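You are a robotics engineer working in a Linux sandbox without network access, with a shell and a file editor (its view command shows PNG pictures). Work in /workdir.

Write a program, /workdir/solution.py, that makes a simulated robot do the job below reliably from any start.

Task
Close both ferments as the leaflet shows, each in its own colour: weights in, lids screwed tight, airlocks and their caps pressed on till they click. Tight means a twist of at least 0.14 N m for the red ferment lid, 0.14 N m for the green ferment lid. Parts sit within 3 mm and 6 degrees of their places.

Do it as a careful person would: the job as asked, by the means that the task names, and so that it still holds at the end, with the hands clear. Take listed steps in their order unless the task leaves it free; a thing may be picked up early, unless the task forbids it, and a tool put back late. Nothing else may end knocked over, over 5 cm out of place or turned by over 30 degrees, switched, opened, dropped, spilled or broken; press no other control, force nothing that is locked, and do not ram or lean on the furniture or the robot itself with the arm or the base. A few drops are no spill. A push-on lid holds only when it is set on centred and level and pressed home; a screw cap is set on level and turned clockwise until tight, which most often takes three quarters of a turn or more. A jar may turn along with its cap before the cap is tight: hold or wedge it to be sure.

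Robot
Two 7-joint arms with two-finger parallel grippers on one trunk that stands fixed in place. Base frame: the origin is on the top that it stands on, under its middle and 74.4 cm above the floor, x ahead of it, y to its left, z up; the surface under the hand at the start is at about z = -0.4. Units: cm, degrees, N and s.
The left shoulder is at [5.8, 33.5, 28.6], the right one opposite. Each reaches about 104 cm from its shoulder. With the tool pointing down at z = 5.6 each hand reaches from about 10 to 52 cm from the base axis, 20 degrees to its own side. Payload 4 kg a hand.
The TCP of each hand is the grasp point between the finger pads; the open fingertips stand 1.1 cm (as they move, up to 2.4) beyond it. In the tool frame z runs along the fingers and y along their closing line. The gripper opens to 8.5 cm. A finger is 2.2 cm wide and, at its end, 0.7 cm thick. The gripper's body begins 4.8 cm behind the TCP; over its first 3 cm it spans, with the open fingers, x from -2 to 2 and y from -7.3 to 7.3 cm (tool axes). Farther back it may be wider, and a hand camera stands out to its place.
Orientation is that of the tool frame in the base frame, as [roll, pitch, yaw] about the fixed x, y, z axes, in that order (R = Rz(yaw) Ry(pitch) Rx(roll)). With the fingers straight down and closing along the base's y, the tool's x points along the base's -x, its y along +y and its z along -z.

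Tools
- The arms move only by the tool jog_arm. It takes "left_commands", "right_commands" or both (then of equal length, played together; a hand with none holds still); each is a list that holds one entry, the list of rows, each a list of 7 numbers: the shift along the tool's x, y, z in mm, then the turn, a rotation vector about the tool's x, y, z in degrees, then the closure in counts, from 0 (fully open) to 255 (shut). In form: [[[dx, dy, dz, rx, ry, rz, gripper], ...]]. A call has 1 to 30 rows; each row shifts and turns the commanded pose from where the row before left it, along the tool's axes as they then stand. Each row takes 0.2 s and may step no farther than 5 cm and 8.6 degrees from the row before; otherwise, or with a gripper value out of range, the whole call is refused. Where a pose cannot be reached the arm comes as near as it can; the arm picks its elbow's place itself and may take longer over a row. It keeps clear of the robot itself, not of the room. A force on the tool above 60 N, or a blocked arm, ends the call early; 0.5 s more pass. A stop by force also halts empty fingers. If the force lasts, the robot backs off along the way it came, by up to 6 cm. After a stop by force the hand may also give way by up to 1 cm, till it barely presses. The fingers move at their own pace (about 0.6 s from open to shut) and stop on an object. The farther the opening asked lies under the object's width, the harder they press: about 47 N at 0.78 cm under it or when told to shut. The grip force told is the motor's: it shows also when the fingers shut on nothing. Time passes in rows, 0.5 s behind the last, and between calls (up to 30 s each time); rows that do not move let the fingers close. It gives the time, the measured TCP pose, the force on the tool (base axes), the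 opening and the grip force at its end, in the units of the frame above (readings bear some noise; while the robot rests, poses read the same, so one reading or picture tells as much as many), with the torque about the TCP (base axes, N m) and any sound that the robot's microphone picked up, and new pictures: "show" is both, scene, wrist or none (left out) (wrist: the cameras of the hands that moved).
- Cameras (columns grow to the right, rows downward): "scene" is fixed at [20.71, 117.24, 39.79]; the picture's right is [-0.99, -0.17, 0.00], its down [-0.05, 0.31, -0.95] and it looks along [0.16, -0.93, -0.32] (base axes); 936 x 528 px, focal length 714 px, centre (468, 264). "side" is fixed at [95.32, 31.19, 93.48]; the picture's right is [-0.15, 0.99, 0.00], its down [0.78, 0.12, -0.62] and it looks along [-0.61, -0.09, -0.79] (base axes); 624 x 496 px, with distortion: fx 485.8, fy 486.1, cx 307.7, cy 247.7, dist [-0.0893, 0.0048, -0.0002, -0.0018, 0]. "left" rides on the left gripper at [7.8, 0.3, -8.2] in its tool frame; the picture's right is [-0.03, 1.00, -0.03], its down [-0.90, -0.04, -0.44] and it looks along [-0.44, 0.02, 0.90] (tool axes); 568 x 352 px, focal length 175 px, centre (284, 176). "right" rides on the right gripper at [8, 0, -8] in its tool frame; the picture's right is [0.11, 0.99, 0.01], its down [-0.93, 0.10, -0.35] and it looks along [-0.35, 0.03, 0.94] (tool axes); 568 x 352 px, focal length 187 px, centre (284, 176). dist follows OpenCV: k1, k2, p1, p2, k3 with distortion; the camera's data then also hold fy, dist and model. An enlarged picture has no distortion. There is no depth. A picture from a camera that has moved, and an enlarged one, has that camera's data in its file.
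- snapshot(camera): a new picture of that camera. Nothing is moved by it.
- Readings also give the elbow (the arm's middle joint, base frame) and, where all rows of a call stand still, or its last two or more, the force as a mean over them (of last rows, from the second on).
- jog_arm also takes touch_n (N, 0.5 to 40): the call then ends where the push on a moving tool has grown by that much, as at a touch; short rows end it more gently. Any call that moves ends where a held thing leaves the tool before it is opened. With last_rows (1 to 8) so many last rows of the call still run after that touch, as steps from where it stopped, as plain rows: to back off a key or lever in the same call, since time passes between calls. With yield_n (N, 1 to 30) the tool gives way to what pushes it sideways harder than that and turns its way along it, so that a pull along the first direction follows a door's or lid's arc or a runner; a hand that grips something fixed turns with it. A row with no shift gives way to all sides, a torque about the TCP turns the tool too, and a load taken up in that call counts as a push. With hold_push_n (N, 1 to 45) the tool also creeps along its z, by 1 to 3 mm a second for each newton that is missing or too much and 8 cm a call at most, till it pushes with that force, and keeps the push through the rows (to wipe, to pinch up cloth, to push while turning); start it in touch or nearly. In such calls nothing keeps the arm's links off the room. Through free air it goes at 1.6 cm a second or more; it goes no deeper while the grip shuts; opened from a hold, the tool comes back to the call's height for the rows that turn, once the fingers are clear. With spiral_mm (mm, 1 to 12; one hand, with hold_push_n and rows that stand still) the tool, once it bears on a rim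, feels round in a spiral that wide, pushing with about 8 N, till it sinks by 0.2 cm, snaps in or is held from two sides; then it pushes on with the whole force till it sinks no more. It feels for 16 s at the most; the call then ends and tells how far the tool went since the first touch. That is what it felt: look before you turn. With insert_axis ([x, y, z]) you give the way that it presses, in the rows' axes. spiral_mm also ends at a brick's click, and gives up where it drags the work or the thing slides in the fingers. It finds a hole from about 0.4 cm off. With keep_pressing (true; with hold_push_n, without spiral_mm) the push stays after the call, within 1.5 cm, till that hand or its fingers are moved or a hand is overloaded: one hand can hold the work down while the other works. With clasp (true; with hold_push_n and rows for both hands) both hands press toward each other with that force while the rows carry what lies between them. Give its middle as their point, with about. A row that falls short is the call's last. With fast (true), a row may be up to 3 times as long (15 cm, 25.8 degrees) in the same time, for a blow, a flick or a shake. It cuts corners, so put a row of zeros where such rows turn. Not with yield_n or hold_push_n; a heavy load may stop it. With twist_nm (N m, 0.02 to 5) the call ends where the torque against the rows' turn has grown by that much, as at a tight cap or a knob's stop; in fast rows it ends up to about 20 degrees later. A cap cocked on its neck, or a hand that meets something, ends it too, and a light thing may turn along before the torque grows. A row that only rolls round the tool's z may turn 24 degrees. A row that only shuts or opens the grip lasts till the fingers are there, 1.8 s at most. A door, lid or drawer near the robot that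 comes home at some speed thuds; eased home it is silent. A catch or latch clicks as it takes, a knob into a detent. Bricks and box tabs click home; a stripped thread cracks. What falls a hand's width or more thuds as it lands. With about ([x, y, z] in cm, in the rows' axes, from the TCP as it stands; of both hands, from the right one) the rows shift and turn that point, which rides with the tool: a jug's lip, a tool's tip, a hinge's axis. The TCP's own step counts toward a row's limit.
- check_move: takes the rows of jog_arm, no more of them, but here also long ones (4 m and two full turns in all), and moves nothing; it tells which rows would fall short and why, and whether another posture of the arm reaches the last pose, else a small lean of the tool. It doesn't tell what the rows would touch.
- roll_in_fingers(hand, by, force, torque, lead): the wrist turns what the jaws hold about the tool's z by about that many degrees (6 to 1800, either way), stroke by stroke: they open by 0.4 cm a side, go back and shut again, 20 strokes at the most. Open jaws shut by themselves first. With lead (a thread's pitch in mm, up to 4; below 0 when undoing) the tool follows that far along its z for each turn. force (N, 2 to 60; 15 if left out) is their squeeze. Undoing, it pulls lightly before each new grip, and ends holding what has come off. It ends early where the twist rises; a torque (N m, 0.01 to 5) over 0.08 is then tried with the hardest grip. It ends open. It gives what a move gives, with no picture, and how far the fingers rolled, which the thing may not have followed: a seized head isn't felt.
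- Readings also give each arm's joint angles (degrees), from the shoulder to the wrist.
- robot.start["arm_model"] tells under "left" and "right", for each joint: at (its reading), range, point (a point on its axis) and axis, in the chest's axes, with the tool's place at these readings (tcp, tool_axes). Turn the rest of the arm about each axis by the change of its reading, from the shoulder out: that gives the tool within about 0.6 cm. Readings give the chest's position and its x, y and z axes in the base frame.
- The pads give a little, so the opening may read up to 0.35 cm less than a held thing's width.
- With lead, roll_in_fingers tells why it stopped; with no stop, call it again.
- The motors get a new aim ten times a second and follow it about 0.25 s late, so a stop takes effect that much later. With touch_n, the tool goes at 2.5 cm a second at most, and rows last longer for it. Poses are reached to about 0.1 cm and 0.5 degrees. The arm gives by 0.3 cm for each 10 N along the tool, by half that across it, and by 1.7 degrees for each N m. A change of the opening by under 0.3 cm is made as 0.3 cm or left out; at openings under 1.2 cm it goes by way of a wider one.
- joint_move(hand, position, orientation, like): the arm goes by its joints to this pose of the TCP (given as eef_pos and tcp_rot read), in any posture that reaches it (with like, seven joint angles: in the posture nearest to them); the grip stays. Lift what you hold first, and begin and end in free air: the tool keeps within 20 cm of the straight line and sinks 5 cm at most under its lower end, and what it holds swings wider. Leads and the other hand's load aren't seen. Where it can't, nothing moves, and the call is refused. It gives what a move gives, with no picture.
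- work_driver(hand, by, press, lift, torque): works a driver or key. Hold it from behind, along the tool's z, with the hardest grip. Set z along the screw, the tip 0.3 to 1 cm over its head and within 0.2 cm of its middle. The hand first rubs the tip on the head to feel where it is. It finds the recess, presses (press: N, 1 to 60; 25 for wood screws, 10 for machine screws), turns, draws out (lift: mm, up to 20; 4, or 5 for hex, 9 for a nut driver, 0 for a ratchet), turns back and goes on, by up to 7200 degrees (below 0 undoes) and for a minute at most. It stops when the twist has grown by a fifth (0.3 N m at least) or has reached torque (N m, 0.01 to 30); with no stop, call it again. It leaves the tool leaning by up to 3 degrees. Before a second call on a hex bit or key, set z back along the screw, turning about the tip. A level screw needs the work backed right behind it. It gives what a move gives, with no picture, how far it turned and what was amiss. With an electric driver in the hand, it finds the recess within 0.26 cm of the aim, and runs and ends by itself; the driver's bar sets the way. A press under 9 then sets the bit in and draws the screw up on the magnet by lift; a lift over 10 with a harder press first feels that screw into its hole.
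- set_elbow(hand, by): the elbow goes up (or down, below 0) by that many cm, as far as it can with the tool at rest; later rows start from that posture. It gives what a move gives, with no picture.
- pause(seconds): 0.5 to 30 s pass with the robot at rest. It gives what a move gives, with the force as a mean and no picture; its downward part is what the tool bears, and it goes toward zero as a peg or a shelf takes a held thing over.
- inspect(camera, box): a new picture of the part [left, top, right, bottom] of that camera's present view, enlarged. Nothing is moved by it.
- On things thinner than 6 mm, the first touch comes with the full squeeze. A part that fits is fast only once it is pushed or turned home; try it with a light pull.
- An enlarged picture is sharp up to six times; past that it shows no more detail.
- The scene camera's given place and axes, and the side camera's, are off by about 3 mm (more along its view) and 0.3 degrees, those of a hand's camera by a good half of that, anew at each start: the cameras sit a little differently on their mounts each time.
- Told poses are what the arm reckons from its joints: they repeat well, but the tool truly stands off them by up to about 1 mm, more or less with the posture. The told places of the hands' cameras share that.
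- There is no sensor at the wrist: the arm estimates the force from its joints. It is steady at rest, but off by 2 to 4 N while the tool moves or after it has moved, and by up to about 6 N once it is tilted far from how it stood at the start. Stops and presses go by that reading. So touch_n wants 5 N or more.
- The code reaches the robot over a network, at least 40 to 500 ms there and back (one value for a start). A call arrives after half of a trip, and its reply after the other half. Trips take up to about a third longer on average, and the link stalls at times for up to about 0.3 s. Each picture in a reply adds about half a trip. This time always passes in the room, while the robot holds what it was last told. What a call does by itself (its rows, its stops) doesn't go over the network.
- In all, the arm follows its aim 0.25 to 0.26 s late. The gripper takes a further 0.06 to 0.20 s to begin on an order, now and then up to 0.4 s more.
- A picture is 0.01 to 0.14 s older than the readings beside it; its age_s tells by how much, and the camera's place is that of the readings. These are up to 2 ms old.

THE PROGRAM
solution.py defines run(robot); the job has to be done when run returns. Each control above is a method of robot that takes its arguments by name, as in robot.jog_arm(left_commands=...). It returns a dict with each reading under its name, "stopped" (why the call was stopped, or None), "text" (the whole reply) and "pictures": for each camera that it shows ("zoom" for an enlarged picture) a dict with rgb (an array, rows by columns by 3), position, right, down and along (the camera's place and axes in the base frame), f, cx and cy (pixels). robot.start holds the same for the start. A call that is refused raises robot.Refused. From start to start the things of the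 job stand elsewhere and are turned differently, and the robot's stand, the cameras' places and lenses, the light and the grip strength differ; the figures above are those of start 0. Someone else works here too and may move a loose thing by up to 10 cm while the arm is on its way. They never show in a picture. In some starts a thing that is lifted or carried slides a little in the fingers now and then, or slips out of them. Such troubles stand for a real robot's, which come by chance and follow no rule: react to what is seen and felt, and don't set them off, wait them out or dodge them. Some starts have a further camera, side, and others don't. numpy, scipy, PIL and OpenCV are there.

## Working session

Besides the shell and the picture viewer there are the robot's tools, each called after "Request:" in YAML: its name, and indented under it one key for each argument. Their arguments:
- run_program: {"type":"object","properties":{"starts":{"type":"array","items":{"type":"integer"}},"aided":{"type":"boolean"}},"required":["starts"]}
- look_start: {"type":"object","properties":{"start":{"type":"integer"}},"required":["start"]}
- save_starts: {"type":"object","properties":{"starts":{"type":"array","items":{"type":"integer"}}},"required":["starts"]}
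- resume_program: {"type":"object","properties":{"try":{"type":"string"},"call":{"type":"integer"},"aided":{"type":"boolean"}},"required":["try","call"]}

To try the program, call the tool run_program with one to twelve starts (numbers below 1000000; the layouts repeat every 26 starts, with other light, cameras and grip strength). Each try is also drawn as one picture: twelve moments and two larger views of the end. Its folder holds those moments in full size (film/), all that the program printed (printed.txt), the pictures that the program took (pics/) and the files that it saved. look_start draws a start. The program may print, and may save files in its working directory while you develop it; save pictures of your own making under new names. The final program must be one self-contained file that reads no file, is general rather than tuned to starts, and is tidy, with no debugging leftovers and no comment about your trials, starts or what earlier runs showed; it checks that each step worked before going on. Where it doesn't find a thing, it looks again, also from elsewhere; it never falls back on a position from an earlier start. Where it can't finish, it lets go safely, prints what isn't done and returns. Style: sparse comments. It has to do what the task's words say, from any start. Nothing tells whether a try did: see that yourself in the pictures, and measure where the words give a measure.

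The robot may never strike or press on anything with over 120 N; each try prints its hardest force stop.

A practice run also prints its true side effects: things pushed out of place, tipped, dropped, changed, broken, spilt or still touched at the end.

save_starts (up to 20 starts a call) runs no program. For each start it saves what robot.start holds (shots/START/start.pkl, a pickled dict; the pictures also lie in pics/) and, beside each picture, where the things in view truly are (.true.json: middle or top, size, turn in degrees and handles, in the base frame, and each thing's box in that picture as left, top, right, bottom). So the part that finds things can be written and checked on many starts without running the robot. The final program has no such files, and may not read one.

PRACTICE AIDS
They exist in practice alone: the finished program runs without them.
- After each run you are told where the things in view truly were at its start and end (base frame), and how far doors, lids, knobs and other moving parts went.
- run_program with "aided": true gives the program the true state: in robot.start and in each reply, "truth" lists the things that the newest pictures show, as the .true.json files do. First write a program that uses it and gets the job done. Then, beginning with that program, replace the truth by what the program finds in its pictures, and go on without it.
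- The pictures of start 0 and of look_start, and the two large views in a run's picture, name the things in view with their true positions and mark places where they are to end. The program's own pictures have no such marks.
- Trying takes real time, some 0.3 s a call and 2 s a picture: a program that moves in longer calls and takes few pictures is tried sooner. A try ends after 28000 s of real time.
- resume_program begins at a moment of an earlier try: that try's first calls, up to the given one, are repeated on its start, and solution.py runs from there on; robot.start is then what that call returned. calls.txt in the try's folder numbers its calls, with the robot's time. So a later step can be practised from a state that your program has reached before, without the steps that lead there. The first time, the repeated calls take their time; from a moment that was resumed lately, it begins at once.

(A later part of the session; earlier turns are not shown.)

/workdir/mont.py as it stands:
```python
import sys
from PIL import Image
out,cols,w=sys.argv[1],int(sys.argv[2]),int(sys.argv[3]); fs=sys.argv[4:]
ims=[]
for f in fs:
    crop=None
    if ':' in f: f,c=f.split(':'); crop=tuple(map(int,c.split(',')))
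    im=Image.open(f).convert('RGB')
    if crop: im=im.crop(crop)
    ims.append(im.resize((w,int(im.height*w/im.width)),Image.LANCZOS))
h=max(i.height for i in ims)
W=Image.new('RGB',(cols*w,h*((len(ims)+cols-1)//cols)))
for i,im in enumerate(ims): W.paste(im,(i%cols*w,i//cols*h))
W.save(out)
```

```bash
cd /workdir && cat lg.sh; ./lg.sh 019_start19 200 | grep -v '^ taken\|^calib' | cut -c1-170
```

```text
#!/bin/bash
# lg.sh rundir [width] [v]  (v: with jog lines)
cat runs/$1/log.txt | grep -v '^  File\|^    [a-z~^]\|^ *[~^]*$' | { [ -n "$3" ] && cat || grep -v '^       \[' ; } | sed "s/; the commanded pose.*got//; s/ ([a-z]* hand): the force on the tool changed by as much as was asked/ TOUCH/; s/ferment's //; s/{'touch_n': \([0-9]*\)}/t\1/; s/  */ /g" | cut -c1-${2:-220}
[86 104s] survey table -0.01 stand [ 30.09 -10.89 -0.01] 2
[86 104s] FLIP red cap
 confirm [93 150s] True [0.85] m 0.52 0.85 0.85 at [20.53 36.73 1.78] tilt 0.0 err [-0.07 0.03 -0.02] true tilt 0 open -0.29 m 0.52 0.85
 confirm [95 154s] True [0.85] m 0.52 0.85 0.85 at [20.53 36.75 1.79] tilt 0.0 err [-0.07 0.05 -0.01] true tilt 0 open -0.25 m 0.52 0.85
 pick [96 156s] left cost 34.47 lean 30.00 tooltilt 30.00 open 6.02 STAGE [-38. 29. -7. 125. -5. 56. -10.]
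 load [104 166s] m 0.75 0.78 0.78 moved [-0.02 -0.01 0.01] 0.58 at [20.57 36.73 6.72] tilt 0.3 err [ 0.07 0.03 -0.08] true tilt 0
REFUSED joint_move it found no way there; nothing moved
 DOWN at [ 15.15 -12.27 1.9 ] tilt 90.0 err [ 1.05 -0.67 -0. ] true tilt 90
 seek ('at [ 14.08 -11.43 1.84] tilt 89.6 err [-0.02 0.17 -0.06] true tilt 90', 0.68) [([14.1, -11.6, 1.9], 90)]
 HUNT [128 225s] red cap at [ 14.08 -11.43 1.84] tilt 89.6 err [-0.02 0.17 -0.06] true tilt 90
 end open 0.74 m 0.74 0.61
 end open 0.17 m 0.58 0.49
 ends [134 241s] at [ 14.08 -11.43 1.84] tilt 89.6 err [-0.02 0.17 -0.06] true tilt 90 [0.73, 0.58]
 confirm [141 258s] True [0.78] m 0.47 0.78 0.68 at [ 14.05 -11.57 1.95] tilt 89.9 err [-0.05 0.03 0.05] true tilt 90 
 pick [142 262s] right cost 37.00 lean 80.00 tooltilt 17.89 open 6.02 STAGE [ 54. 20. 10. 131. -22. 45. -150.]
 load [150 271s] m 0.73 0.73 0.73 moved [ 0.01 0. -0.01] 0.34 at [ 14. -11.61 6.96] tilt 90.2 err [-0.1 -0.01 0.06] true tilt 90
 DOWN at [16.77 2.95 0.64] tilt 0.0 err [-0.23 -0.15 0.04] true tilt 180
 seek ('at [16.85 3.32 0.43] tilt 4.8 err [-0.15 0.22 -0.17] true tilt 180', 0.8) [([17.0, 3.1, 0.6], 180)]
 HUNT [167 309s] red cap at [16.85 3.32 0.43] tilt 4.8 err [-0.15 0.22 -0.17] true tilt 180
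 NOW 180
Setback no way to take the red cap
 seek ('at [16.88 3.31 0.4 ] tilt 4.7 err [-0.12 0.21 -0.2 ] true tilt 180', 0.8) [([17.0, 3.1, 0.6], 180)]
 HUNT [174 321s] red cap at [16.88 3.31 0.4 ] tilt 4.7 err [-0.12 0.21 -0.2 ] true tilt 180
Setback no way to take the red cap
 seek ('at [16.87 3.3 0.44] tilt 4.5 err [-0.13 0.2 -0.16] true tilt 180', 0.8) [([17.0, 3.1, 0.6], 180)]
 HUNT [181 332s] red cap at [16.87 3.3 0.44] tilt 4.5 err [-0.13 0.2 -0.16] true tilt 180
Setback no way to take the red cap
 seek ('at [16.87 3.31 0.4 ] tilt 4.8 err [-0.13 0.21 -0.2 ] true tilt 180', 0.82) [([17.0, 3.1, 0.6], 180)]
 HUNT [188 345s] red cap at [16.87 3.31 0.4 ] tilt 4.8 err [-0.13 0.21 -0.2 ] true tilt 180
Setback no way to take the red cap
 seek ('at [16.87 3.31 0.43] tilt 4.5 err [-0.13 0.21 -0.17] true tilt 180', 0.8) [([17.0, 3.1, 0.6], 180)]
 HUNT [195 358s] red cap at [16.87 3.31 0.43] tilt 4.5 err [-0.13 0.21 -0.17] true tilt 180
Setback no way to take the red cap
[195 358s] FLIP red lid
 confirm [200 372s] True [0.87, 0.56] m 0.87 0.83 0.86 at [28.82 18.66 2.24] tilt 0.0 err [0.02 0.06 0.04] true tilt 0 
 pick [201 374s] right cost 33.23 lean 30.00 tooltilt 30.00 open 8.30 STAGE [ 53. 51. 14. 76. -42. 70. -53.]
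 load [209 384s] m 0.87 0.88 0.87 moved [0.01 0.01 0. ] 0.09 at [28.76 18.62 7.27] tilt 0.5 err [0.06 0.02 0.07] true tilt 0
 DOWN at [29.03 20.96 4.24] tilt 90.0 err [0.33 0.16 0.04] true tilt 90
 seek ('at [28.63 20.84 4.22] tilt 89.7 err [-0.07 0.04 0.02] true tilt 90', 0.77) [([28.7, 20.8, 4.2], 90)]
 HUNT [230 436s] red lid at [28.63 20.84 4.22] tilt 89.7 err [-0.07 0.04 0.02] true tilt 90
 confirm [234 446s] True [0.76, 0.67] m 0.67 0.76 0.77 at [28.67 20.73 4.32] tilt 90.0 err [-0.03 -0.07 0.12] true tilt 90 
 pick [235 450s] left cost 35.04 lean 100.00 tooltilt 17.99 open 8.30 STAGE [ 5. 21. -4. 123. -14. 50. 90.]
 load [243 461s] m 0.82 0.88 0.88 moved [0.02 0.02 0.05] 0.40 at [28.67 20.74 9.32] tilt 90.4 err [-0.03 -0.16 0.02] true tilt 90
 DOWN at [29.03 20.96 2.19] tilt 0.0 err [-0.97 0.86 -0.01] true tilt 180
 seek ('at [30.06 20.23 1.22] tilt 15.3 err [ 0.06 0.13 -0.98] true tilt 180', 0.61) [([30.0, 20.1, 2.2], 180)]
 HUNT [257 487s] red lid at [30.06 20.23 1.22] tilt 15.3 err [ 0.06 0.13 -0.98] true tilt 180
 NOW 180
Setback no way to take the red lid
 seek ('at [30.05 20.36 1.47] tilt 16.6 err [ 0.05 0.26 -0.73] true tilt 180', 0.64) [([30.0, 20.1, 2.2], 180)]
 HUNT [266 506s] red lid at [30.05 20.36 1.47] tilt 16.6 err [ 0.05 0.26 -0.73] true tilt 180
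Setback no way to take the red lid
 seek ('at [30.05 20.23 1.22] tilt 14.5 err [ 0.05 0.13 -0.98] true tilt 180', 0.65) [([30.0, 20.1, 2.2], 180)]
 HUNT [275 524s] red lid at [30.05 20.23 1.22] tilt 14.5 err [ 0.05 0.13 -0.98] true tilt 180
Setback no way to take the red lid
 seek ('at [30.02 20.26 1.2 ] tilt 14.8 err [ 0.02 0.16 -1. ] true tilt 180', 0.64) [([30.0, 20.1, 2.2], 180)]
 HUNT [283 541s] red lid at [30.02 20.26 1.2 ] tilt 14.8 err [ 0.02 0.16 -1. ] true tilt 180
Setback no way to take the red lid
 seek ('at [30.08 20.23 1.19] tilt 11.0 err [ 0.08 0.13 -1.01] true tilt 180', 0.63) [([30.0, 20.1, 2.2], 180)]
 HUNT [291 557s] red lid at [30.08 20.23 1.19] tilt 11.0 err [ 0.08 0.13 -1.01] true tilt 180
Setback no way to take the red lid
[291 557s] FLIP red weight
 confirm [300 585s] True [0.83, 0.7] m 0.83 0.80 0.77 at [22.54 13.89 2.66] tilt 0.0 err [0.14 0.09 0.06] true tilt 0 
 pick [301 588s] right cost 33.19 lean 40.00 tooltilt 40.00 open 3.58 STAGE [ 42. 60. -12. 60. -20. 87. -45.]
 load [309 598s] m 0.60 0.66 0.63 moved [ 0.04 -0.01 0.11] 1.51 at [22.57 13.92 7.5 ] tilt 1.2 err [0.17 0.02 0.1 ] true tilt 1
REFUSED joint_move it found no way there; nothing moved
 DOWN at [23.24 18.42 3.34] tilt 90.0 err [-1.16 -0.28 0.04] true tilt 92
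 seek ('at [24.39 18.69 3.12] tilt 93.9 err [-0.01 -0.01 -0.18] true tilt 92', 0.5) [([24.4, 18.7, 3.3], 92), ([32.0, -52.5, 2.6], 0)]
[407 746s] survey table -0.04 stand [ 30.09 -10.88 -0.04] 2
 red lid at [29.89 20.5 1.28] tilt 13.6 err [-0.11 0.4 -0.92] true tilt 180
 red cap at [16.88 3.39 0.58] tilt 4.2 err [-0.12 0.29 -0.02] true tilt 180
 HUNT [407 746s] red weight at [24.29 18.87 3.23] tilt 93.8 err [-0.11 0.17 -0.07] true tilt 92
 confirm [416 796s] True [0.59, 0.36] m 0.28 0.58 0.65 at [24.34 18.61 3.34] tilt 89.7 err [-0.06 -0.09 0.04] true tilt 92 
 pick [417 799s] left cost 36.89 lean 100.00 tooltilt 18.11 open 6.50 STAGE [ -8. 17. -20. 133. -15. 41. 78.]
Setback the fingers did not close on the red weight
 seek ('at [24.11 18.62 3.03] tilt 93.8 err [-0.09 -0.08 -0.27] true tilt 92', 0.5) [([24.2, 18.7, 3.3], 92), ([32.0, -52.5, 2.6], 0)]
[506 915s] survey table -0.04 stand [ 30.1 -10.85 -0.04] 2
 red lid at [29.08 20.49 1.42] tilt 14.6 err [-0.02 0.29 -0.78] true tilt 180
 red cap at [16.94 3.38 0.61] tilt 6.8 err [-0.06 0.28 0.01] true tilt 180
 HUNT [506 915s] red weight at [24.14 18.82 3.21] tilt 93.9 err [-0.06 0.12 -0.09] true tilt 92
 NOW 92
Setback no way to take the red weight
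 seek ('at [24.24 18.69 3.11] tilt 93.7 err [ 0.04 -0.01 -0.19] true tilt 92', 0.52) [([24.2, 18.7, 3.3], 92), ([32.0, -52.5, 2.6], 0)]
[590 1054s] survey table -0.02 stand [ 30.07 -10.88 -0.02] 2
 red lid at [29. 20.57 1.39] tilt 14.2 err [-0.1 0.37 -0.81] true tilt 180
 red cap at [16.88 3.34 0.57] tilt 6.3 err [-0.12 0.24 -0.03] true tilt 180
 HUNT [590 1054s] red weight at [24.13 18.85 3.35] tilt 90.0 err [-0.07 0.15 0.05] true tilt 92
Setback no way to take the red weight
 seek ('at [24.23 18.7 3.1 ] tilt 93.8 err [ 0.03 -0. -0.2 ] true tilt 92', 0.52) [([24.2, 18.7, 3.3], 92), ([32.0, -52.5, 2.6], 0)]
[675 1195s] survey table -0.07 stand [ 30.11 -10.84 -0.07] 2
 red lid at [29.02 20.61 1.21] tilt 14.4 err [-0.08 0.41 -0.99] true tilt 180
 red cap at [16.86 3.39 0.56] tilt 2.7 err [-0.14 0.29 -0.04] true tilt 180
 HUNT [675 1195s] red weight at [24.14 18.85 3.32] tilt 91.9 err [-0.06 0.15 0.02] true tilt 92
Setback no way to take the red weight
 seek ('at [24.22 18.68 3.12] tilt 93.8 err [ 0.02 -0.02 -0.18] true tilt 92', 0.52) [([24.2, 18.7, 3.3], 92), ([32.0, -52.5, 2.6], 0)]
[760 1339s] survey table -0.01 stand [ 30.05 -10.94 -0.01] 2
 red lid at [29.1 20.61 1.25] tilt 16.7 err [-0. 0.41 -0.95] true tilt 180
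 red cap at [16.88 3.4 0.52] tilt 2.9 err [-0.12 0.3 -0.08] true tilt 180
 HUNT [760 1339s] red weight at [24.15 18.83 3.3 ] tilt 90.5 err [-0.05 0.13 -0. ] true tilt 92
Setback no way to take the red weight
 seek ('at [24.24 18.68 3.09] tilt 93.8 err [ 0.04 -0.02 -0.21] true tilt 92', 0.52) [([24.2, 18.7, 3.3], 92), ([32.0, -52.5, 2.6], 0)]
[844 1478s] survey table 0.01 stand [ 30.09 -10.9 0.01] 2
 red lid at [29.06 20.66 1.42] tilt 17.8 err [-0.04 0.46 -0.78] true tilt 180
 red cap at [16.88 3.4 0.59] tilt 2.8 err [-0.12 0.3 -0.01] true tilt 180
 HUNT [844 1478s] red weight at [24.13 18.86 3.25] tilt 93.9 err [-0.07 0.16 -0.05] true tilt 92
Setback no way to take the red weight
[844 1478s] FLIP green cap
 confirm [848 1514s] True [0.82] m 0.57 0.82 0.82 at [ 27.4 -33.41 1.86] tilt 0.0 err [0.1 0.09 0.06] true tilt 0 open 0.10 m 0.57 0.82
 confirm [851 1521s] True [0.82] m 0.52 0.82 0.81 at [ 27.36 -33.44 1.8 ] tilt 0.0 err [ 0.06 0.06 -0. ] true tilt 0 open -0.11 m 0.52 0.82
 pick [852 1524s] right cost 8.98 lean 40.00 tooltilt 40.00 open 6.02 STAGE [-51. 35. 1. 126. -29. 56. -13.]
 load [860 1534s] m 0.59 0.61 0.64 moved [0.01 0.01 0.01] 0.37 at [ 27.34 -33.3 6.65] tilt 0.2 err [ 0.04 -0. -0.05] true tilt 0
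 DOWN at [37.41 7.85 1.92] tilt 90.0 err [-0.19 0.05 0.02] true tilt 90
 seek ('at [37.55 7.83 1.78] tilt 88.4 err [-0.05 0.03 -0.12] true tilt 90', 0.64) [([37.6, 7.8, 1.9], 90)]
 HUNT [881 1587s] green cap at [37.55 7.83 1.78] tilt 88.4 err [-0.05 0.03 -0.12] true tilt 90
 end open 0.06 m 0.54 0.49
 end open 1.04 m 0.79 0.54
 ends [885 1597s] at [37.55 7.83 1.78] tilt 91.6 err [-0.05 0.03 -0.12] true tilt 90 [0.55, 0.79]
 confirm [889 1604s] True [0.75] m 0.38 0.75 0.74 at [37.57 7.76 1.95] tilt 91.5 err [-0.03 -0.04 0.05] true tilt 90 
 pick [890 1608s] left cost 7.74 lean 110.00 tooltilt 23.57 open 6.02 STAGE [ 5. 35. -17. 106. -16. 49. 80.]
 load [898 1617s] m 0.64 0.63 0.61 moved [ 0.03 0. -0. ] 1.27 at [37.65 7.72 7.01] tilt 90.5 err [-0.05 -0.08 0.11] true tilt 90
 DOWN at [37.41 7.85 0.66] tilt 0.0 err [0.01 0.55 0.06] true tilt 180
 seek ('at [37.33 7.41 0.15] tilt 3.1 err [-0.07 0.11 -0.45] true tilt 180', 0.69) [([37.4, 7.3, 0.6], 180)]
 HUNT [911 1640s] green cap at [37.33 7.41 0.15] tilt 3.1 err [-0.07 0.11 -0.45] true tilt 180
 NOW 180
 confirm [921 1667s] True [0.66] m 0.61 0.64 0.66 at [37.37 7.47 0.36] tilt 7.6 err [-0.03 0.17 -0.24] true tilt 180 open 0.20 m 0.64 0.66
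 confirm [925 1675s] True [0.62] m 0.58 0.68 0.62 at [37.28 7.49 0.46] tilt 175.4 err [-0.12 0.19 -0.14] true tilt 180 open 0.40 m 0.68 0.62
 confirm [928 1683s] True [0.71] m 0.73 0.70 0.59 at [37.34 7.38 0.57] tilt 179.2 err [-0.06 0.08 -0.03] true tilt 180 open 0.82 m 0.70 0.59
 pick [929 1687s] right cost 14.38 lean 150.00 tooltilt 30.79 open 6.02 STAGE [ 68. 42. -12. 100. 52. 54. 50.]
 load [937 1697s] m 0.82 0.80 0.82 moved [0.02 0.01 0. ] 0.55 at [37.32 7.36 5.35] tilt 179.6 err [-0.08 0.06 -0.05] true tilt 180
 DOWN at [37.41 7.85 1.92] tilt 90.0 err [0.11 0.15 0.02] true tilt 90
 end open 0.74 m 0.61 0.60
 end open 0.16 m 0.59 0.55
 ends [951 1729s] at [37.41 7.85 1.92] tilt 90.0 err [0.11 0.15 0.02] true tilt 90 [0.61, 0.59]
 confirm [955 1735s] True [0.74] m 0.73 0.73 0.72 at [37.24 7.85 1.9 ] tilt 89.2 err [-0.06 0.15 -0. ] true tilt 90 
 pick [956 1738s] right cost 6.47 lean 70.00 tooltilt 19.17 open 6.02 STAGE [ 56. 55. -11. 60. 17. 84. 22.]
 load [964 1748s] m 0.61 0.76 0.76 moved [0.03 0.01 0.01] 0.34 at [37.25 7.86 6.9 ] tilt 89.1 err [-0.05 0.16 -0. ] true tilt 90
 DOWN at [37.41 7.85 0.66] tilt 0.0 err [0.41 0.45 0.06] true tilt 0
 RIGHTED
[971 1767s] FLIP green lid
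 confirm [978 1785s] True [0.87, 0.56] m 0.87 0.92 0.86 at [ 31.11 -43.58 2.21] tilt 0.0 err [ 0.01 -0.08 0.01] true tilt 0 
 pick [979 1788s] right cost 7.82 lean 30.00 tooltilt 30.00 open 8.30 STAGE [-55. 27. 9. 130. -40. 49. -23.]
 load [986 1796s] m 0.83 0.91 0.91 moved [ 0.03 -0. 0.01] 0.23 at [ 31.18 -43.61 7.2 ] tilt 0.2 err [-0.02 -0.11 -0. ] true tilt 0
 DOWN at [ 30.83 -41.72 4.26] tilt 90.0 err [-0.87 -0.02 0.06] true tilt 90
 seek ('at [ 31.82 -41.69 4.24] tilt 90.5 err [0.12 0.01 0.04] true tilt 90', 0.77) [([31.7, -41.7, 4.2], 90)]
 HUNT [1002 1832s] green lid at [ 31.82 -41.69 4.24] tilt 90.5 err [0.12 0.01 0.04] true tilt 90
 confirm [1006 1843s] True [0.75, 0.68] m 0.68 0.75 0.72 at [ 31.76 -41.86 4.24] tilt 90.4 err [ 0.06 -0.16 0.04] true tilt 90 
 pick [1007 1848s] right cost 8.99 lean 130.00 tooltilt 41.88 open 8.30 STAGE [-58. 36. 6. 117. -34. 65. 6.]
 load [1015 1857s] m 0.63 0.60 0.56 moved [0.06 0.01 0.07] 4.14 at [ 31.78 -41.89 9.26] tilt 86.3 err [ 0.08 -0.19 -0.04] true tilt 90
 DOWN at [ 30.83 -41.72 2.21] tilt 0.0 err [-0.87 -0.52 0.01] true tilt 180
 seek ('at [ 31.63 -41.05 0.95] tilt 13.9 err [-0.07 0.15 -1.25] true tilt 180', 0.73) [([31.7, -41.2, 2.2], 180)]
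 HUNT [1029 1884s] green lid at [ 31.63 -41.05 0.95] tilt 13.9 err [-0.07 0.15 -1.25] true tilt 180
 NOW 180
 confirm [1033 1894s] False [0.52, 0.52] m 0.43 0.51 0.45 at [ 31.63 -41.05 0.95] tilt 13.9 err [-0.07 0.15 -1.25] true tilt 180 
Setback the green lid is not where it was
 seek ('at [ 31.74 -41.26 1.33] tilt 13.2 err [ 0.04 -0.06 -0.87] true tilt 180', 0.65) [([31.7, -41.2, 2.2], 180)]
 HUNT [1042 1907s] green lid at [ 31.74 -41.26 1.33] tilt 13.2 err [ 0.04 -0.06 -0.87] true tilt 180
 confirm [1046 1916s] False [0.57, 0.64] m 0.45 0.56 0.42 at [ 31.74 -41.26 1.33] tilt 13.2 err [ 0.04 -0.06 -0.87] true tilt 180 
Setback the green lid is not where it was
 seek ('at [ 31.86 -41.04 1.38] tilt 14.8 err [ 0.16 0.16 -0.82] true tilt 180', 0.7) [([31.7, -41.2, 2.2], 180)]
 HUNT [1057 1934s] green lid at [ 31.86 -41.04 1.38] tilt 14.8 err [ 0.16 0.16 -0.82] true tilt 180
 confirm [1061 1945s] True [0.48, 0.7] m 0.64 0.71 0.73 at [ 31.7 -41.25 2.22] tilt 179.5 err [-0. -0.05 0.02] true tilt 180 
 pick [1062 1949s] right cost 11.08 lean 140.00 tooltilt 40.42 open 8.30 STAGE [-56. 36. 17. 128. -47. 59. -7.]
 load [1070 1960s] m 0.78 0.88 0.88 moved [0.05 0. 0.02] 0.38 at [ 31.6 -41.2 7.11] tilt 179.6 err [-0. -0.1 0.01] true tilt 179
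 DOWN at [ 30.83 -41.72 4.26] tilt 90.0 err [-0.17 0.08 0.06] true tilt 90
 confirm [1087 2008s] True [0.88, 0.57] m 0.36 0.88 0.88 at [ 31.04 -41.69 4.2 ] tilt 90.0 err [0.04 0.11 0. ] true tilt 90 
 pick [1088 2013s] left cost 6.83 lean 50.00 tooltilt 42.25 open 8.30 STAGE [ 49. 51. -24. 86. -18. 7. -109.]
 load [1096 2023s] m 0.76 0.77 0.78 moved [ 0.03 -0. 0.03] 0.14 at [ 31.08 -41.73 9.19] tilt 90.3 err [-0.02 0.07 -0.11] true tilt 90
 DOWN at [ 30.83 -41.72 2.21] tilt 0.0 err [ 0.03 -0.32 0.01] true tilt 0
 RIGHTED
[1104 2046s] FLIP green bell
 confirm [1108 2054s] True [0.88] m 0.64 0.88 0.88 at [ 37.26 -32.64 3.08] tilt 0.0 err [-0.04 -0.04 -0.02] true tilt 0 open -0.24 m 0.64 0.88
 pick [1109 2058s] left cost 7.16 lean 60.00 tooltilt 60.00 open 4.30 STAGE [ 86. 51. 7. 114. -41. -45. 7.]
 load [1117 2068s] m 0.81 0.83 0.82 moved [0.01 0.01 0.01] 0.03 at [ 37.23 -32.57 8.1 ] tilt 0.4 err [-0.07 0.03 -0. ] true tilt 0
 DOWN at [ 15.15 -12.26 1.06] tilt 90.0 err [ 0.05 -0.16 0.06] true tilt 89
 seek ('at [ 15.02 -12.05 1.17] tilt 90.0 err [-0.08 0.05 0.17] true tilt 89', 0.83) [([20.7, 32.1, 3.1], 0), ([15.1, -12.1, 1.0], 89)]
 HUNT [1132 2098s] green bell at [ 15.02 -12.05 1.17] tilt 90.0 err [-0.08 0.05 0.17] true tilt 89
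 end open -0.10 m 0.63 0.80
 end open 0.42 m 0.82 0.80
 ends [1138 2113s] at [ 15.02 -12.05 1.17] tilt 90.0 err [-0.08 0.05 0.17] true tilt 89 [0.63, 0.82]
 confirm [1142 2122s] True [0.8] m 0.61 0.80 0.76 at [ 14.99 -12.04 0.95] tilt 88.4 err [-0.11 0.06 -0.05] true tilt 89 
 pick [1143 2126s] left cost 55.99 lean 115.00 tooltilt 30.31 open 3.20 STAGE [ 87. 48. -27. 92. 48. 72. 62.]
Setback the fingers met something beside the green bell
 seek ('at [ 15.07 -12.05 1.04] tilt 88.6 err [-0.03 0.05 0.04] true tilt 89', 0.78) [([20.7, 32.1, 3.1], 0), ([15.1, -12.1, 1.0], 89)]
 HUNT [1159 2151s] green bell at [ 15.07 -12.05 1.04] tilt 88.6 err [-0.03 0.05 0.04] true tilt 89
 NOW 89
 end open 0.50 m 0.81 0.78
 end open -0.02 m 0.73 0.79
 ends [1164 2161s] at [ 15.07 -12.05 1.04] tilt 88.6 err [-0.03 0.05 0.04] true tilt 89 [0.81, 0.72]
 confirm [1170 2173s] True [0.77] m 0.70 0.77 0.77 at [ 15.11 -12.08 0.97] tilt 90.8 err [ 0.01 0.02 -0.03] true tilt 89 
 pick [1171 2175s] left cost 2.39 lean 75.00 tooltilt 15.83 open 4.30 [ 66. 42. 0. 87. -14. 62. -43.]
 DIRECT
 load [1179 2185s] m 0.81 0.82 0.82 moved [ 0.03 -0.01 0.09] 1.51 at [ 15.17 -12.14 5.94] tilt 89.3 err [ 0.07 -0.04 -0.06] true tilt 89
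 DOWN at [ 15.15 -12.26 1.91] tilt 0.0 err [-0.25 -0.36 0.01] true tilt 0
 RIGHTED
[1187 2207s] END 2841.36
```

```bash
cd /workdir && ./lg.sh 019_start8 200 v | sed -n '/HUNT \[113/,/HUNT \[190/p' | cut -c1-190; grep -h -B1 'slipped out' runs/01[1-8]*/log.txt | grep -v '^--' | cut -c1-150; cat dev/rec.py
```

```text
 HUNT [113 171s] red jar at [34.51 -1.76 1.98] tilt 82.8 err [ 0.31 0.14 -0.82] true tilt 83
[113 171s] 247r == red jar
 ends [122 205s] at [34.51 -1.76 1.98] tilt 82.8 err [ 0.31 0.14 -0.82] true tilt 83 [0.41, 0.38]
 confirm [129 222s] True [0.5] m 0.42 0.52 0.63 at [34.07 -1.94 2.61] tilt 82.2 err [-0.13 -0.04 -0.19] true tilt 83 
 pick [130 229s] right cost 10.38 lean 54.00 tooltilt 31.39 open 8.20 [ 19. 37. -1. 109. -39. 51. 106.]
 [135 237s] r 15 t8 [34.19 -1.95 3.09] F [ 1.2 -1.1 -0.9] Mz 0.09 w 8.21 0.10 j7 111 
 [136 243s] r 1 [34.73 -1.88 3.83] F [ 3.1 0.3 13.5] Mz -0.09 w 6.26 40.80 j7 112 
 taken m 0.53
 carrier [142 251s] m 0.71 0.70 moved [ 0.08 0.26 -0.07] 
 load [144 253s] m 0.40 0.48 0.48 moved [ 0.03 -0.07 0.82] 0.48 at [19.1 5.39 10.12] tilt 0.5 err [-0.2 -0.11 0.02] true tilt 3
 [148 259s] r 12 t8 [21.6 6.31 8.4 ] F [-4.2 -2.1 -2.3] Mz 0.18 w 5.98 40.30 j7 -14 ["stopped in row 8 TOUCH"] short 1.36
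 [149 260s] r 7 t8 [21.6 6.24 8.32] F [-3.4 -1.2 -2.5] Mz 0.12 w 5.98 40.00 j7 -14 ["stopped in row 3 TOUCH"] short 1.27
 carrier [154 264s] m 0.73 0.72 moved [ 0.03 0.03 -0.01] 
 load [156 266s] m 0.40 0.42 0.41 moved [ 0.02 -0.01 -0.04] 0.17 at [19.68 5.66 10.57] tilt 0.3 err [-0.22 -0.04 0.07] true tilt 3
 [160 272s] r 12 t8 [21.66 5.77 8.22] F [-2.8 -1.7 -3.5] Mz 0.15 w 5.98 40.20 j7 -16 ["stopped in row 9 TOUCH"] short 1.20
 [161 273s] r 6 t8 [21.73 5.8 8.22] F [-1.9 -1. -3.4] Mz 0.00 w 5.98 39.70 j7 -16 ["stopped in row 3 TOUCH"] short 1.19
 carrier [166 277s] m 0.73 0.72 moved [0.09 0.09 0.01] 
 load [168 279s] m 0.47 0.41 0.41 moved [-0.47 -0.05 0.39] 2.18 at [19.38 5.68 10.77] tilt 2.5 err [-0.52 -0.12 0.17] true tilt 3
 [172 284s] r 12 t8 [22.18 5.9 8.99] F [-0.6 0. -2.9] Mz 0.18 w 5.98 40.40 j7 -17 ["stopped in row 6 TOUCH"] short 2.00
 [173 286s] r 9 t8 [22.16 5.93 8.98] F [-0.9 0.5 -3.4] Mz 0.21 w 5.98 40.00 j7 -17 ["stopped in row 3 TOUCH"] short 1.99
Setback: the red jar does not go in.
 load [175 287s] m 0.43 0.45 0.44 moved [ 0.02 -0.01 0.01] 0.15 at [19.83 5.73 12.17] tilt 0.2 err [-0.57 -0.07 0.17] true tilt 4
 [177 296s] r 9 t8 [ 18.77 -10.85 6.36] F [-3.6 1. -2.6] Mz 0.24 w 5.98 40.00 j7 3 short -0.64
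 [178 297s] r 7 t6 [ 18.75 -10.89 5.94] F [-2.4 0.7 -3.2] Mz 0.17 w 5.98 40.20 j7 3 ["stopped in row 5 TOUCH"] short -1.06
 [179 298s] r 5 t6 [ 18.74 -10.86 5.93] F [-1.7 0.1 -3.4] Mz 0.14 w 5.98 40.60 j7 3 ["stopped in row 3 TOUCH"] short -1.06
 [180 300s] r 1 [ 18.74 -10.85 5.95] F [-1.7 -0.3 0.2] Mz 0.09 w 8.39 0.10 j7 3 
 [182 302s] r 1 [ 25.18 -10.81 10.97] F [-3.2 -0.1 -1.9] Mz 0.00 w 8.39 0.20 j7 -1 
 [184 305s] r 1 [ 29.15 -10.72 14.04] F [-1.1 -0.8 -2.8] Mz -0.08 w 8.39 0.10 j7 -3 
 seek ('at [ 17.23 -10.63 4.82] tilt 0.2 err [-0.07 -0.03 -0.08] true tilt 0', 0.62) [([17.3, -10.6, 4.9], 0)]
 HUNT [190 312s] red jar at [ 17.23 -10.63 4.82] tilt 0.2 err [-0.07 -0.03 -0.08] true tilt 0
   carrier [161 215s] EXC m 0.86 0.85 moved [0. 0. 0.] at [24.29 -6.25  6.56] tilt 0.0 err [ 0.09  0.15 -0.04] true tilt 0
Setback: the red ferment's weight slipped out.
       [257 348s] l 10  [22.38 21.77 13.23] F [ 0.4 -0.1  0.2] Mz -0.15 w 4.95 0.00 j7 5 ['stopped in row 7 (left hand): the held thing left the tool;
Setback: the red ferment's lid slipped out.
   carrier [244 372s] EXC m 0.64 0.54 moved [0. 0. 0.] 
Setback: the green ferment's jar slipped out.
   carrier [492 743s] EXC m 0.58 0.63 moved [0. 0. 0.] at [20.69 -7.93 11.87] tilt 0.0 err [-0.01 -0.03 -0.13] true tilt 0
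Setback: the red ferment's airlock slipped out.
class Rec:
    def __init__(s, robot):
        s._r = robot; s.start = robot.start; s.Refused = robot.Refused; s._f = open('rec.pkl', 'wb'); s.n = 0; s.truth = {}; s._put('start', {}, robot.start)
    def _put(s, name, kw, r):
        for t in r.get('truth', []): s.truth[t['name']] = [u for u in r['truth'] if u['name'] == t['name']]
        r = dict(r); r['pictures'] = {k: dict(c, rgb=cv2.imencode('.png', c['rgb'])[1]) for k, c in r.get('pictures', {}).items()}
        pickle.dump((name, kw, r), s._f); s._f.flush()
    def __getattr__(s, name):
        def call(**kw):
            s.n += 1
            try: r = getattr(s._r, name)(**kw)
            except s.Refused as e:
                s._put(name, kw, {'refused': str(e)}); print('REFUSED', name, e); raise
            s._put(name, kw, r); return r
        return call
```

```bash
cd /workdir && ./lg.sh 019_start3 200 v | sed -n '/HUNT \[845/,/HUNT \[973/p' | cut -c1-170
```

```text
 HUNT [845 1586s] red cap at [36.78 -5.73 -0.5 ] tilt 1.6 err [ 12.58 -34.93 -6.6 ] true tilt 0
[845 1586s] 2023r == red cap
 confirm [849 1597s] True [0.64] m 0.75 0.76 0.71 at [36.68 -6.01 0.11] tilt 176.2 err [ 12.48 -35.21 -5.99] true tilt 0 open 0.51 m 0.76 0.71
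 confirm [852 1606s] True [0.69] m 0.73 0.73 0.61 at [36.66 -6.04 -0.19] tilt 179.1 err [ 12.46 -35.24 -6.29] true tilt 0 open 0.70 m 0.73 0.61
 pick [853 1610s] right cost 13.12 lean 150.00 tooltilt 30.85 open 6.02 STAGE [ 50. 50. -20. 86. 35. 76. 20.]
 [858 1616s] r 5 t8 [36.2 -4.02 3.27] F [1.3 0.3 1.1] Mz -0.40 w 6.05 0.30 j7 17 ["stopped in row 3 TOUCH"]
 [859 1618s] r 5 t8 [36.2 -4.08 3.18] F [-0.8 -1.1 -1.3] Mz -0.13 w 6.01 0.10 j7 17 ["stopped in row 4 TOUCH"]
 [860 1619s] r 4 t8 [36.15 -4.28 2.75] F [-1.1 0. -1.6] Mz -0.04 w 6.05 0.10 j7 17 ["stopped in row 4 TOUCH"]
 [861 1621s] r 3 t8 [36.25 -4.29 2.82] F [-1. 1.3 0. ] Mz -0.11 w 6.05 0.60 j7 17 ["stopped in row 3 TOUCH"]
Setback: the fingers met something beside the red cap.
 [862 1622s] r 1 [36.18 -4.38 2.79] F [-1.5 1.6 -1.9] Mz -0.04 w 6.62 0.10 j7 17 
 [864 1625s] r 1 [35.56 -1.84 7.04] F [-0.6 1.2 -1.5] Mz -0.11 w 8.53 0.10 j7 19 
 seek ('at [36.72 -5.8 -0.55] tilt 4.4 err [ 12.52 -35. -6.65] true tilt 0', 0.74) [([24.2, 29.2, 6.1], 0)]
 HUNT [871 1637s] red cap at [36.72 -5.8 -0.55] tilt 4.4 err [ 12.52 -35. -6.65] true tilt 0
[871 1637s] 2155r == red cap
 confirm [875 1649s] True [0.65] m 0.59 0.71 0.60 at [36.59 -5.96 -0.22] tilt 174.0 err [ 12.39 -35.16 -6.32] true tilt 0 open 0.37 m 0.71 0.60
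 confirm [879 1660s] True [0.65] m 0.72 0.72 0.60 at [36.66 -6.04 -0.15] tilt 178.9 err [ 12.46 -35.24 -6.25] true tilt 0 open 0.69 m 0.72 0.60
 pick [880 1665s] right cost 12.91 lean 150.00 tooltilt 31.07 open 6.02 STAGE [67. 48. 9. 87. 16. 69. 36.]
 [885 1671s] r 5 t8 [36.23 -4.44 2.69] F [ 2. 0.2 -4. ] Mz -0.36 w 6.05 0.10 j7 35 ["stopped in row 4 TOUCH"]
 [886 1673s] r 3 t8 [36.3 -5.07 1.57] F [-0.2 1. -2.2] Mz -0.02 w 6.05 0.10 j7 35 
 [887 1674s] r 1 [36.29 -4.87 1.79] F [-1.3 2.8 2.7] Mz -0.06 w 3.74 33.10 j7 35 
 taken m 0.75
 load [889 1676s] m 0.79 0.79 0.81 moved [0.04 0. 0.01] 0.43 at [36.66 -6.11 4.58] tilt 179.2 err [-0.04 -0.01 -0.12] true tilt 179
 [894 1694s] r 9 t8 [33.98 17.43 4.19] F [1.9 2.5 2.3] Mz 0.23 w 3.71 31.30 j7 -4 short -16.33
 [895 1697s] r 6 t6 [34.08 17.45 3.51] F [2.2 3.2 2.3] Mz 0.14 w 3.71 31.60 j7 -3 ["stopped in row 6 TOUCH"] short -17.01
 [896 1698s] r 3 t6 [34.09 17.41 3.51] F [1.9 2.5 2.2] Mz 0.00 w 3.71 31.60 j7 -3 ["stopped in row 3 TOUCH"] short -17.01
 [897 1700s] r 1 [34.07 17.41 3.42] F [2.1 3.2 1.5] Mz 0.11 w 6.12 0.00 j7 -3 
 end open -0.07 m 0.39 0.51
 end open 0.45 m 0.15 0.10
 ends [909 1737s] at [34.1 19.47 2.34] tilt 90.0 err [-0.1 -2.43 1.24] true tilt 180 [0.39, 0.16]
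 confirm [913 1746s] False [0.32] m 0.25 0.33 0.10 at [34.1 19.47 2.34] tilt 90.0 err [-0.1 -2.43 1.24] true tilt 180 
Setback: the red cap is not where it was.
 [914 1748s] l 1 [34.18 13.08 10.05] F [ 1.1 0.8 -0.5] Mz 0.34 w 8.53 0.00 j7 15 
 [916 1750s] l 1 [34.14 9.85 13.92] F [ 1.4 0.7 -0.6] Mz 0.32 w 8.53 0.20 j7 17 
 seek ('at [34.31 21.98 0.57] tilt 6.7 err [ 0.11 0.08 -0.53] true tilt 180', 0.69) [([34.2, 21.9, 1.1], 180)]
 HUNT [922 1759s] red cap at [34.31 21.98 0.57] tilt 6.7 err [ 0.11 0.08 -0.53] true tilt 180
[922 1759s] 2332r == red cap
 confirm [932 1791s] True [0.74] m 0.76 0.69 0.77 at [34.29 21.84 1.43] tilt 177.2 err [ 0.09 -0.06 0.33] true tilt 180 open 0.35 m 0.69 0.77
 confirm [934 1797s] True [0.72] m 0.73 0.72 0.70 at [34.29 21.8 1.13] tilt 180.0 err [ 0.09 -0.1 0.03] true tilt 180 open 0.47 m 0.72 0.70
 pick [935 1802s] right cost 10.17 lean 150.00 tooltilt 30.02 open 6.02 STAGE [ 41. 68. -16. 38. -13. 89. -62.]
 [940 1808s] r 5 t8 [35.29 21.52 2.92] F [2.1 1.1 2.1] Mz 0.14 w 6.05 0.10 j7 -61 
 [941 1809s] r 1 [35.29 21.52 2.96] F [1.5 0.9 2. ] Mz 0.25 w 3.85 33.40 j7 -61 
 taken m 0.77
 load [943 1811s] m 0.76 0.77 0.77 moved [ 0.03 -0. 0.02] 0.16 at [34.31 21.81 6.09] tilt 179.9 err [ 0.11 0.01 -0.01] true tilt 180
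 [944 1816s] r 16 [36.18 21.32 33.25] F [1.2 1.2 1.6] Mz -0.11 w 3.85 33.30 j7 -81 ['right hand out of reach, approached as far as the arm can: row 8 (row 8: joint 6 at i
 SWING [944 1816s] [36.18 21.32 33.25] [34.11 17.6 8.35] [ 40.03 51.23 0. 121.44 53.49 -55.6 -6.8 ] [ 46.4 62.4 -38.6 7. 6.3 118.1 -81.8]
REFUSED joint_move it found no way there; nothing moved
 [947 1830s] r 60 t8 [34.18 17.61 3.91] F [1.9 2.4 2.1] Mz 0.24 w 3.85 33.40 j7 5 short -16.45
 [948 1832s] r 6 t6 [34.21 17.6 3.53] F [2.4 2.1 3. ] Mz 0.23 w 3.85 33.30 j7 6 ["stopped in row 6 TOUCH"] short -16.83
 [949 1834s] r 4 t6 [34.18 17.61 3.54] F [2.6 3.4 3. ] Mz 0.22 w 3.85 32.80 j7 6 ["stopped in row 4 TOUCH"] short -16.82
 [950 1835s] r 1 [34.18 17.61 3.53] F [2.3 3.5 2.1] Mz 0.26 w 6.34 0.10 j7 6 
 end open 0.07 m 0.15 0.12
 end open 0.14 m 0.14 0.10
 ends [960 1864s] at [34.1 19.47 2.34] tilt 90.0 err [-1.2 -2.53 1.24] true tilt 180 [0.15, 0.14]
 confirm [964 1873s] False [0.31] m 0.22 0.32 0.12 at [34.1 19.47 2.34] tilt 90.0 err [-1.2 -2.53 1.24] true tilt 180 
Setback: the red cap is not where it was.
 [965 1875s] l 1 [34.1 13.05 10.03] F [ 2. -0.6 -0.6] Mz 0.31 w 8.53 0.20 j7 15 
 [967 1877s] l 1 [34.06 9.8 13.83] F [ 2.1 0.5 -0.2] Mz 0.47 w 8.53 0.00 j7 17 
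 seek ('at [35.37 22.15 0.58] tilt 3.1 err [ 0.07 0.15 -0.52] true tilt 180', 0.65) [([35.3, 22.0, 1.1], 180)]
 HUNT [973 1886s] red cap at [35.37 22.15 0.58] tilt 3.1 err [ 0.07 0.15 -0.52] true tilt 180
```

```bash
cd /workdir && ls runs/019_start19/dbg | grep -i 'weight\|lid' | tr '\n' ' ' | cut -c1-1500; echo; python3 mont.py tmp/m1.png 6 250 runs/019_start8/dbg/03*seek-weight_*.png runs/019_start3/dbg/0325*.png $(ls runs/019_start3/dbg/03[23]*loc-weight*.png | head -3) $(ls runs/019_start19/dbg/03[23]*seek-weight*.png | head -3) runs/019_start19/dbg/0416*.png runs/019_start19/dbg/1029* runs/019_start19/dbg/1061* runs/019_start19/dbg/0911*_[01].png
```

```text
0200_loc-lid_0.png 0200_loc-lid_1.png 0209_held-lid_0.png 0230_seek-lid_0.png 0230_seek-lid_1.png 0230_seek-lid_2.png 0234_loc-lid_0.png 0234_loc-lid_1.png 0243_held-lid_0.png 0257_seek-lid_0.png 0257_seek-lid_1.png 0257_seek-lid_2.png 0266_seek-lid_0.png 0266_seek-lid_1.png 0266_seek-lid_2.png 0275_seek-lid_0.png 0275_seek-lid_1.png 0275_seek-lid_2.png 0283_seek-lid_0.png 0283_seek-lid_1.png 0283_seek-lid_2.png 0291_seek-lid_0.png 0291_seek-lid_1.png 0291_seek-lid_2.png 0300_loc-weight_0.png 0300_loc-weight_1.png 0309_held-weight_0.png 0333_seek-weight_0.png 0333_seek-weight_1.png 0333_seek-weight_2.png 0416_loc-weight_0.png 0416_loc-weight_1.png 0433_seek-weight_0.png 0433_seek-weight_1.png 0433_seek-weight_2.png 0517_seek-weight_0.png 0517_seek-weight_1.png 0517_seek-weight_2.png 0602_seek-weight_0.png 0602_seek-weight_1.png 0602_seek-weight_2.png 0687_seek-weight_0.png 0687_seek-weight_1.png 0687_seek-weight_2.png 0772_seek-weight_0.png 0772_seek-weight_1.png 0772_seek-weight_2.png 0978_loc-lid_0.png 0978_loc-lid_1.png 0986_held-lid_0.png 1002_seek-lid_0.png 1002_seek-lid_1.png 1002_seek-lid_2.png 1006_loc-lid_0.png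 1006_loc-lid_1.png 1015_held-lid_0.png 1029_seek-lid_0.png 1029_seek-lid_1.png 1029_seek-lid_2.png 1033_loc-lid_0.png 1033_loc-lid_1.png 1042_seek-lid_0.png 1042_seek-lid_1.png 1042_seek-lid_2.png 1046_loc-lid_0.png 1046_loc-lid_1.png 1057_seek-lid_0.png 1057_seek-lid_1.png 1057_seek-lid_2.png 1061_loc-lid_0.png 1061_loc-lid_1.png 1070_held-lid_0.png 1087_loc-
```

View /workdir/tmp/m1.png

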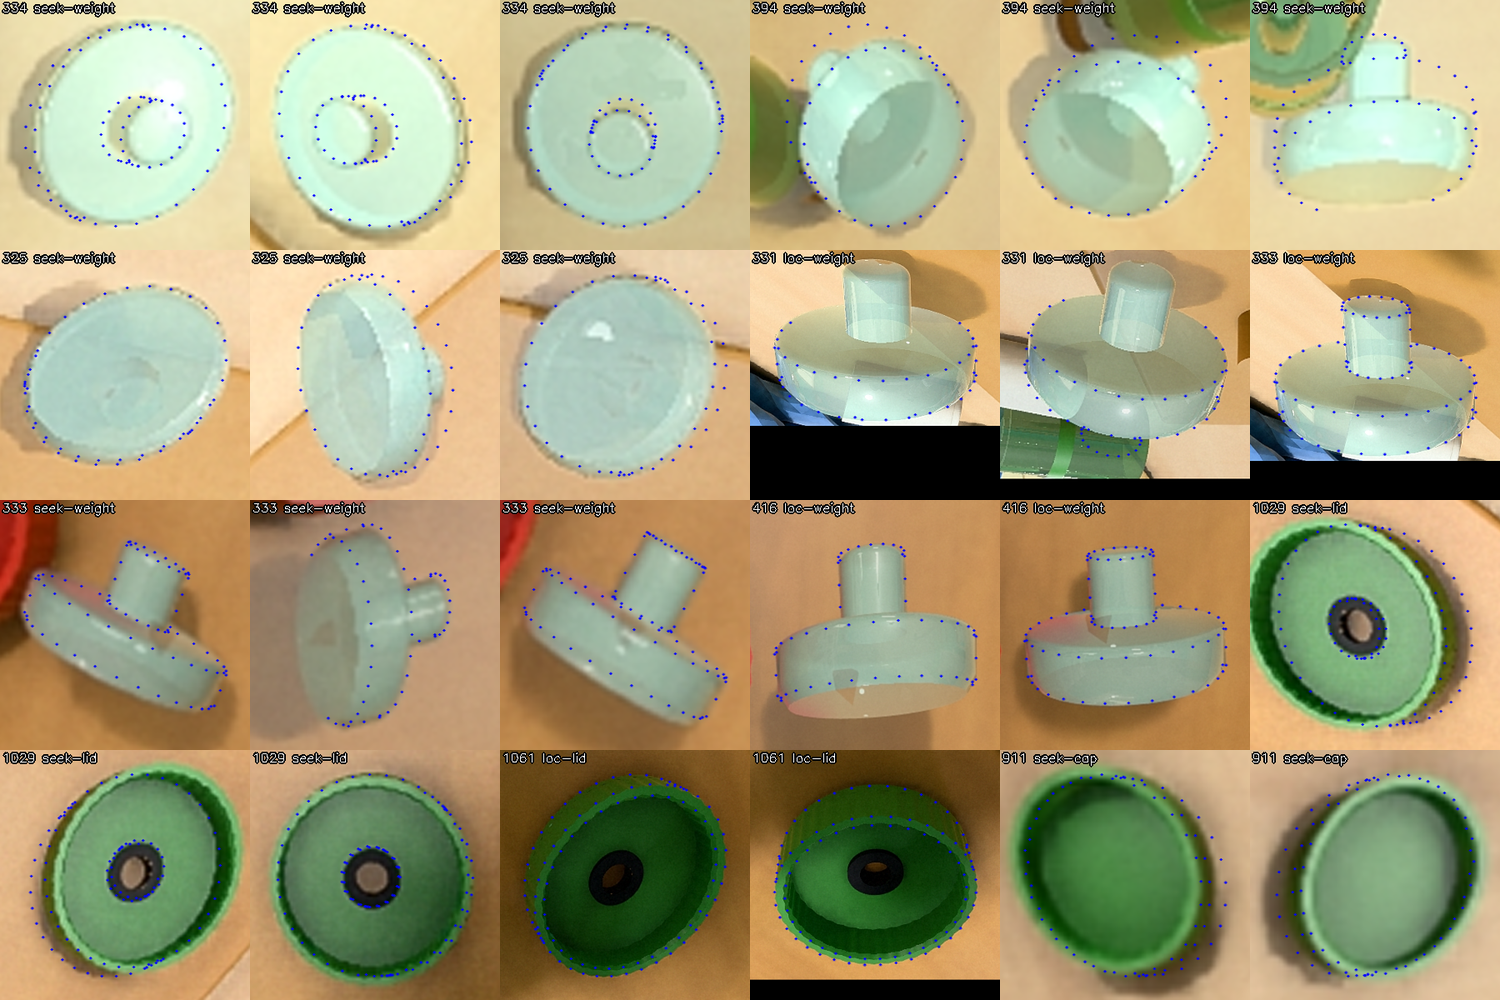

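```bash
cd /workdir && cat dev/ds.py; cat dev/t_held.py | head -30; ls dev tmp | tr '\n' ' '
```

```text
import os,sys,pickle,time; sys.path.insert(0,'/workdir')
from lib import *
np.set_printoptions(precision=2,suppress=True,linewidth=200)
ALL=[0,1,2,3,4,5,6,7,8,9,11,12,13,17,19]
def dec(t): return dict(t,rgb=cv2.imdecode(t['rgb'],1))
def load(s):
    d=pickle.load(open(f'/workdir/data/survey{s}.pkl','rb')); vs=[]
    fn=f'/workdir/data/corr{s}.pkl'
    if not os.path.exists(fn): pickle.dump({p['side']:camera_correction(Pose(*p['pose']),[View(dec(t)) for t in p['tiles']]) for p in d['pads']},open(fn,'wb'))
    C=d['C']=pickle.load(open(fn,'rb'))
    for v in d['views']:
        w=View(stitch([dec(t) for t in v['tiles']]),C[v['side']][0]); p,R=v['pose']
        for b in tool_blocks(OPEN)[:9]: w.hide(p+b@R.T)
        w.side=v['side']; vs.append(w)
    return vs,list(d['truth'].values()),d
KN={'chilli jar':('jar','red'),'gherkin jar':('jar','green'),'pickle weight':('weight','pale'),'airlock bell':('bell','pale')}
for c in('red','green'): KN.update({f'{c} ferment lid':('lid',c),f'{c} airlock':('airlock',c),f'{c} airlock cap':('cap',c)})
def crop(v,shape,pose,size=200,span=None,draw=True):
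    P,px,n,l=v.trace(shape,pose); lo,hi=px.min(0),px.max(0); c=(lo+hi)/2; h=span or (hi-lo).max()*.65; k=size/2/h
    im=cv2.warpAffine(np.clip(v.rgb,0,255).astype(np.uint8)[...,::-1].copy(),np.c_[np.eye(2)*k,size/2-k*c],(size,size),flags=cv2.INTER_CUBIC)
    if draw:
        for q in px[(l>0)&v.shows(P)]: cv2.circle(im,tuple(int(round(x*16)) for x in (q-c)*k+size/2),14,(255,0,0),-1,cv2.LINE_AA,4)
    return im
def sheet(ims,cols,f='tmp/a.png'):
    ims=list(ims)
    while len(ims)%cols: ims.append(ims[0]*0)
    cv2.imwrite(f,np.vstack([np.hstack(ims[i:i+cols]) for i in range(0,len(ims),cols)]))
def label(im,t): cv2.putText(im,t,(2,12),0,.42,(0,0,0),3); cv2.putText(im,t,(2,12),0,.42,(255,255,255),1); return im
def readrec(d):
    f=open(d+'/rec.pkl','rb'); R=[]
    while True:
        try: R.append(pickle.load(f))
        except Exception: return R
NEW=[10,14,15,33,37,18]
def load2(s):
    d=f'/workdir/runs/010_start{s}'; R=readrec(d); I=pickle.load(open(d+'/idx.pkl','rb')); vs=[]; tris=[]; T={}
    pic=lambda n:dec(next(iter(R[n][2]['pictures'].values())))
    for r in R:
        for t in r[2].get('truth',[]): T[t['name'],round(t['centre'][1]/8) if t['name'] in('pickle weight','airlock bell') else 0]=t
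    def mk(p,c,cl): v=View(p,Pose(*c)); v.clear=cl; return v
    for o in I:
        tris.append([mk(pic(n),o['corr'],cl) for n,cl in o['tri']]); n,cl=o['pan']; vs.append(mk(stitch([pic(k) for k in range(n-3,n+1)]),o['corr'],cl))
    return vs,list(T.values()),tris
def fits(pattern,tag=''):
    import glob
    for fn in sorted(glob.glob(f'/workdir/runs/{pattern}/fits.pkl')):
        f=open(fn,'rb')
        while True:
            try: r=pickle.load(f)
            except Exception: break
            if not r['tag'].startswith(tag): continue
            for k in('pose','prior','tool'): r[k]=r[k] and Pose(r[k]['p'],r[k]['rot'])
            vs=[View(dec(v)) for v in r['views']]
            for v,w in zip(vs,r['views']): v.clear=cv2.imdecode(w['clear'],0)
            r['views']=vs; r['shape']=r['shape'] or None; r['run']=fn.split('/')[3]; yield r
import sys; sys.path.insert(0,'dev')
from ds import *
import collections
rng=np.random.default_rng(1); st=collections.defaultdict(list); t0=time.time(); n=0
for r in fits(sys.argv[1],'held'):
    S=SHAPES[r['shape']]; nm=[k for k,v in KN.items() if v[0]==r['shape'] and (v[1]=='pale' or v[1] in r['part'])][0]
    if nm not in r['truth']: continue
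    m=r['prior'].at(S.height/2); t=min(r['truth'][nm],key=lambda t:norm(m-t['centre'])); T=r['tool']; H=T.inverse()@r['prior']
    for mode in range(int(sys.argv[2])):
        D=[ORIGIN,Pose(rng.uniform(-1,1)*UP),Pose(rng.uniform(-.6,.6,3)*[1,0,1],turn(Y,rng.uniform(-14,14)))][mode]
        f=fit_held(S,T,D@H,r['views'][0]); n+=1; e=(t['centre']-f.pose.at(S.height/2))@T.rot; a=angle(f.pose.axis,UP)-t['tilt']
        if norm(e)>.25 or abs(a)>2.5: print(r['run'],r['n'],r['shape'],mode,'err',e,round(a,1),'m',round(f.match,2))
        else: st[r['shape']].append([*e,a,f.match])
for k,v in st.items(): print(k,len(v),np.mean(v,0),np.std(v,0),np.min(v,0)[-1].round(2))
print((time.time()-t0)/n)
dev: base0.py base1.py cfg.py debug.py drop.py ds.py e1.py e2.py e3.py e4.py e5.py e6.py flip.py lint.py logx.py meas.py probe.py rec.py rect.py rect2.py replay.py sm.py survey0.py survey1.py t_held.py tq.py vis0.py wt.py  tmp: b.png c.py cal.py e.py j.py l6.sh log.txt m1.png o1 o1.txt o2 o2.txt rows0.pkl rows1.pkl rows10.pkl rows11.pkl rows12.pkl rows13.pkl rows14.pkl rows15.pkl rows17.pkl rows18.pkl rows19.pkl rows2.pkl rows3.pkl rows33.pkl rows37.pkl rows4.pkl rows5.pkl rows6.pkl rows7.pkl rows8.pkl rows9.pkl sc0.png sc1.png t.py t1.py t1r.py t1v.py t2.py t3.py t4.py t5.py t6.py t7.py t8.py t9.py top.txt 
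```

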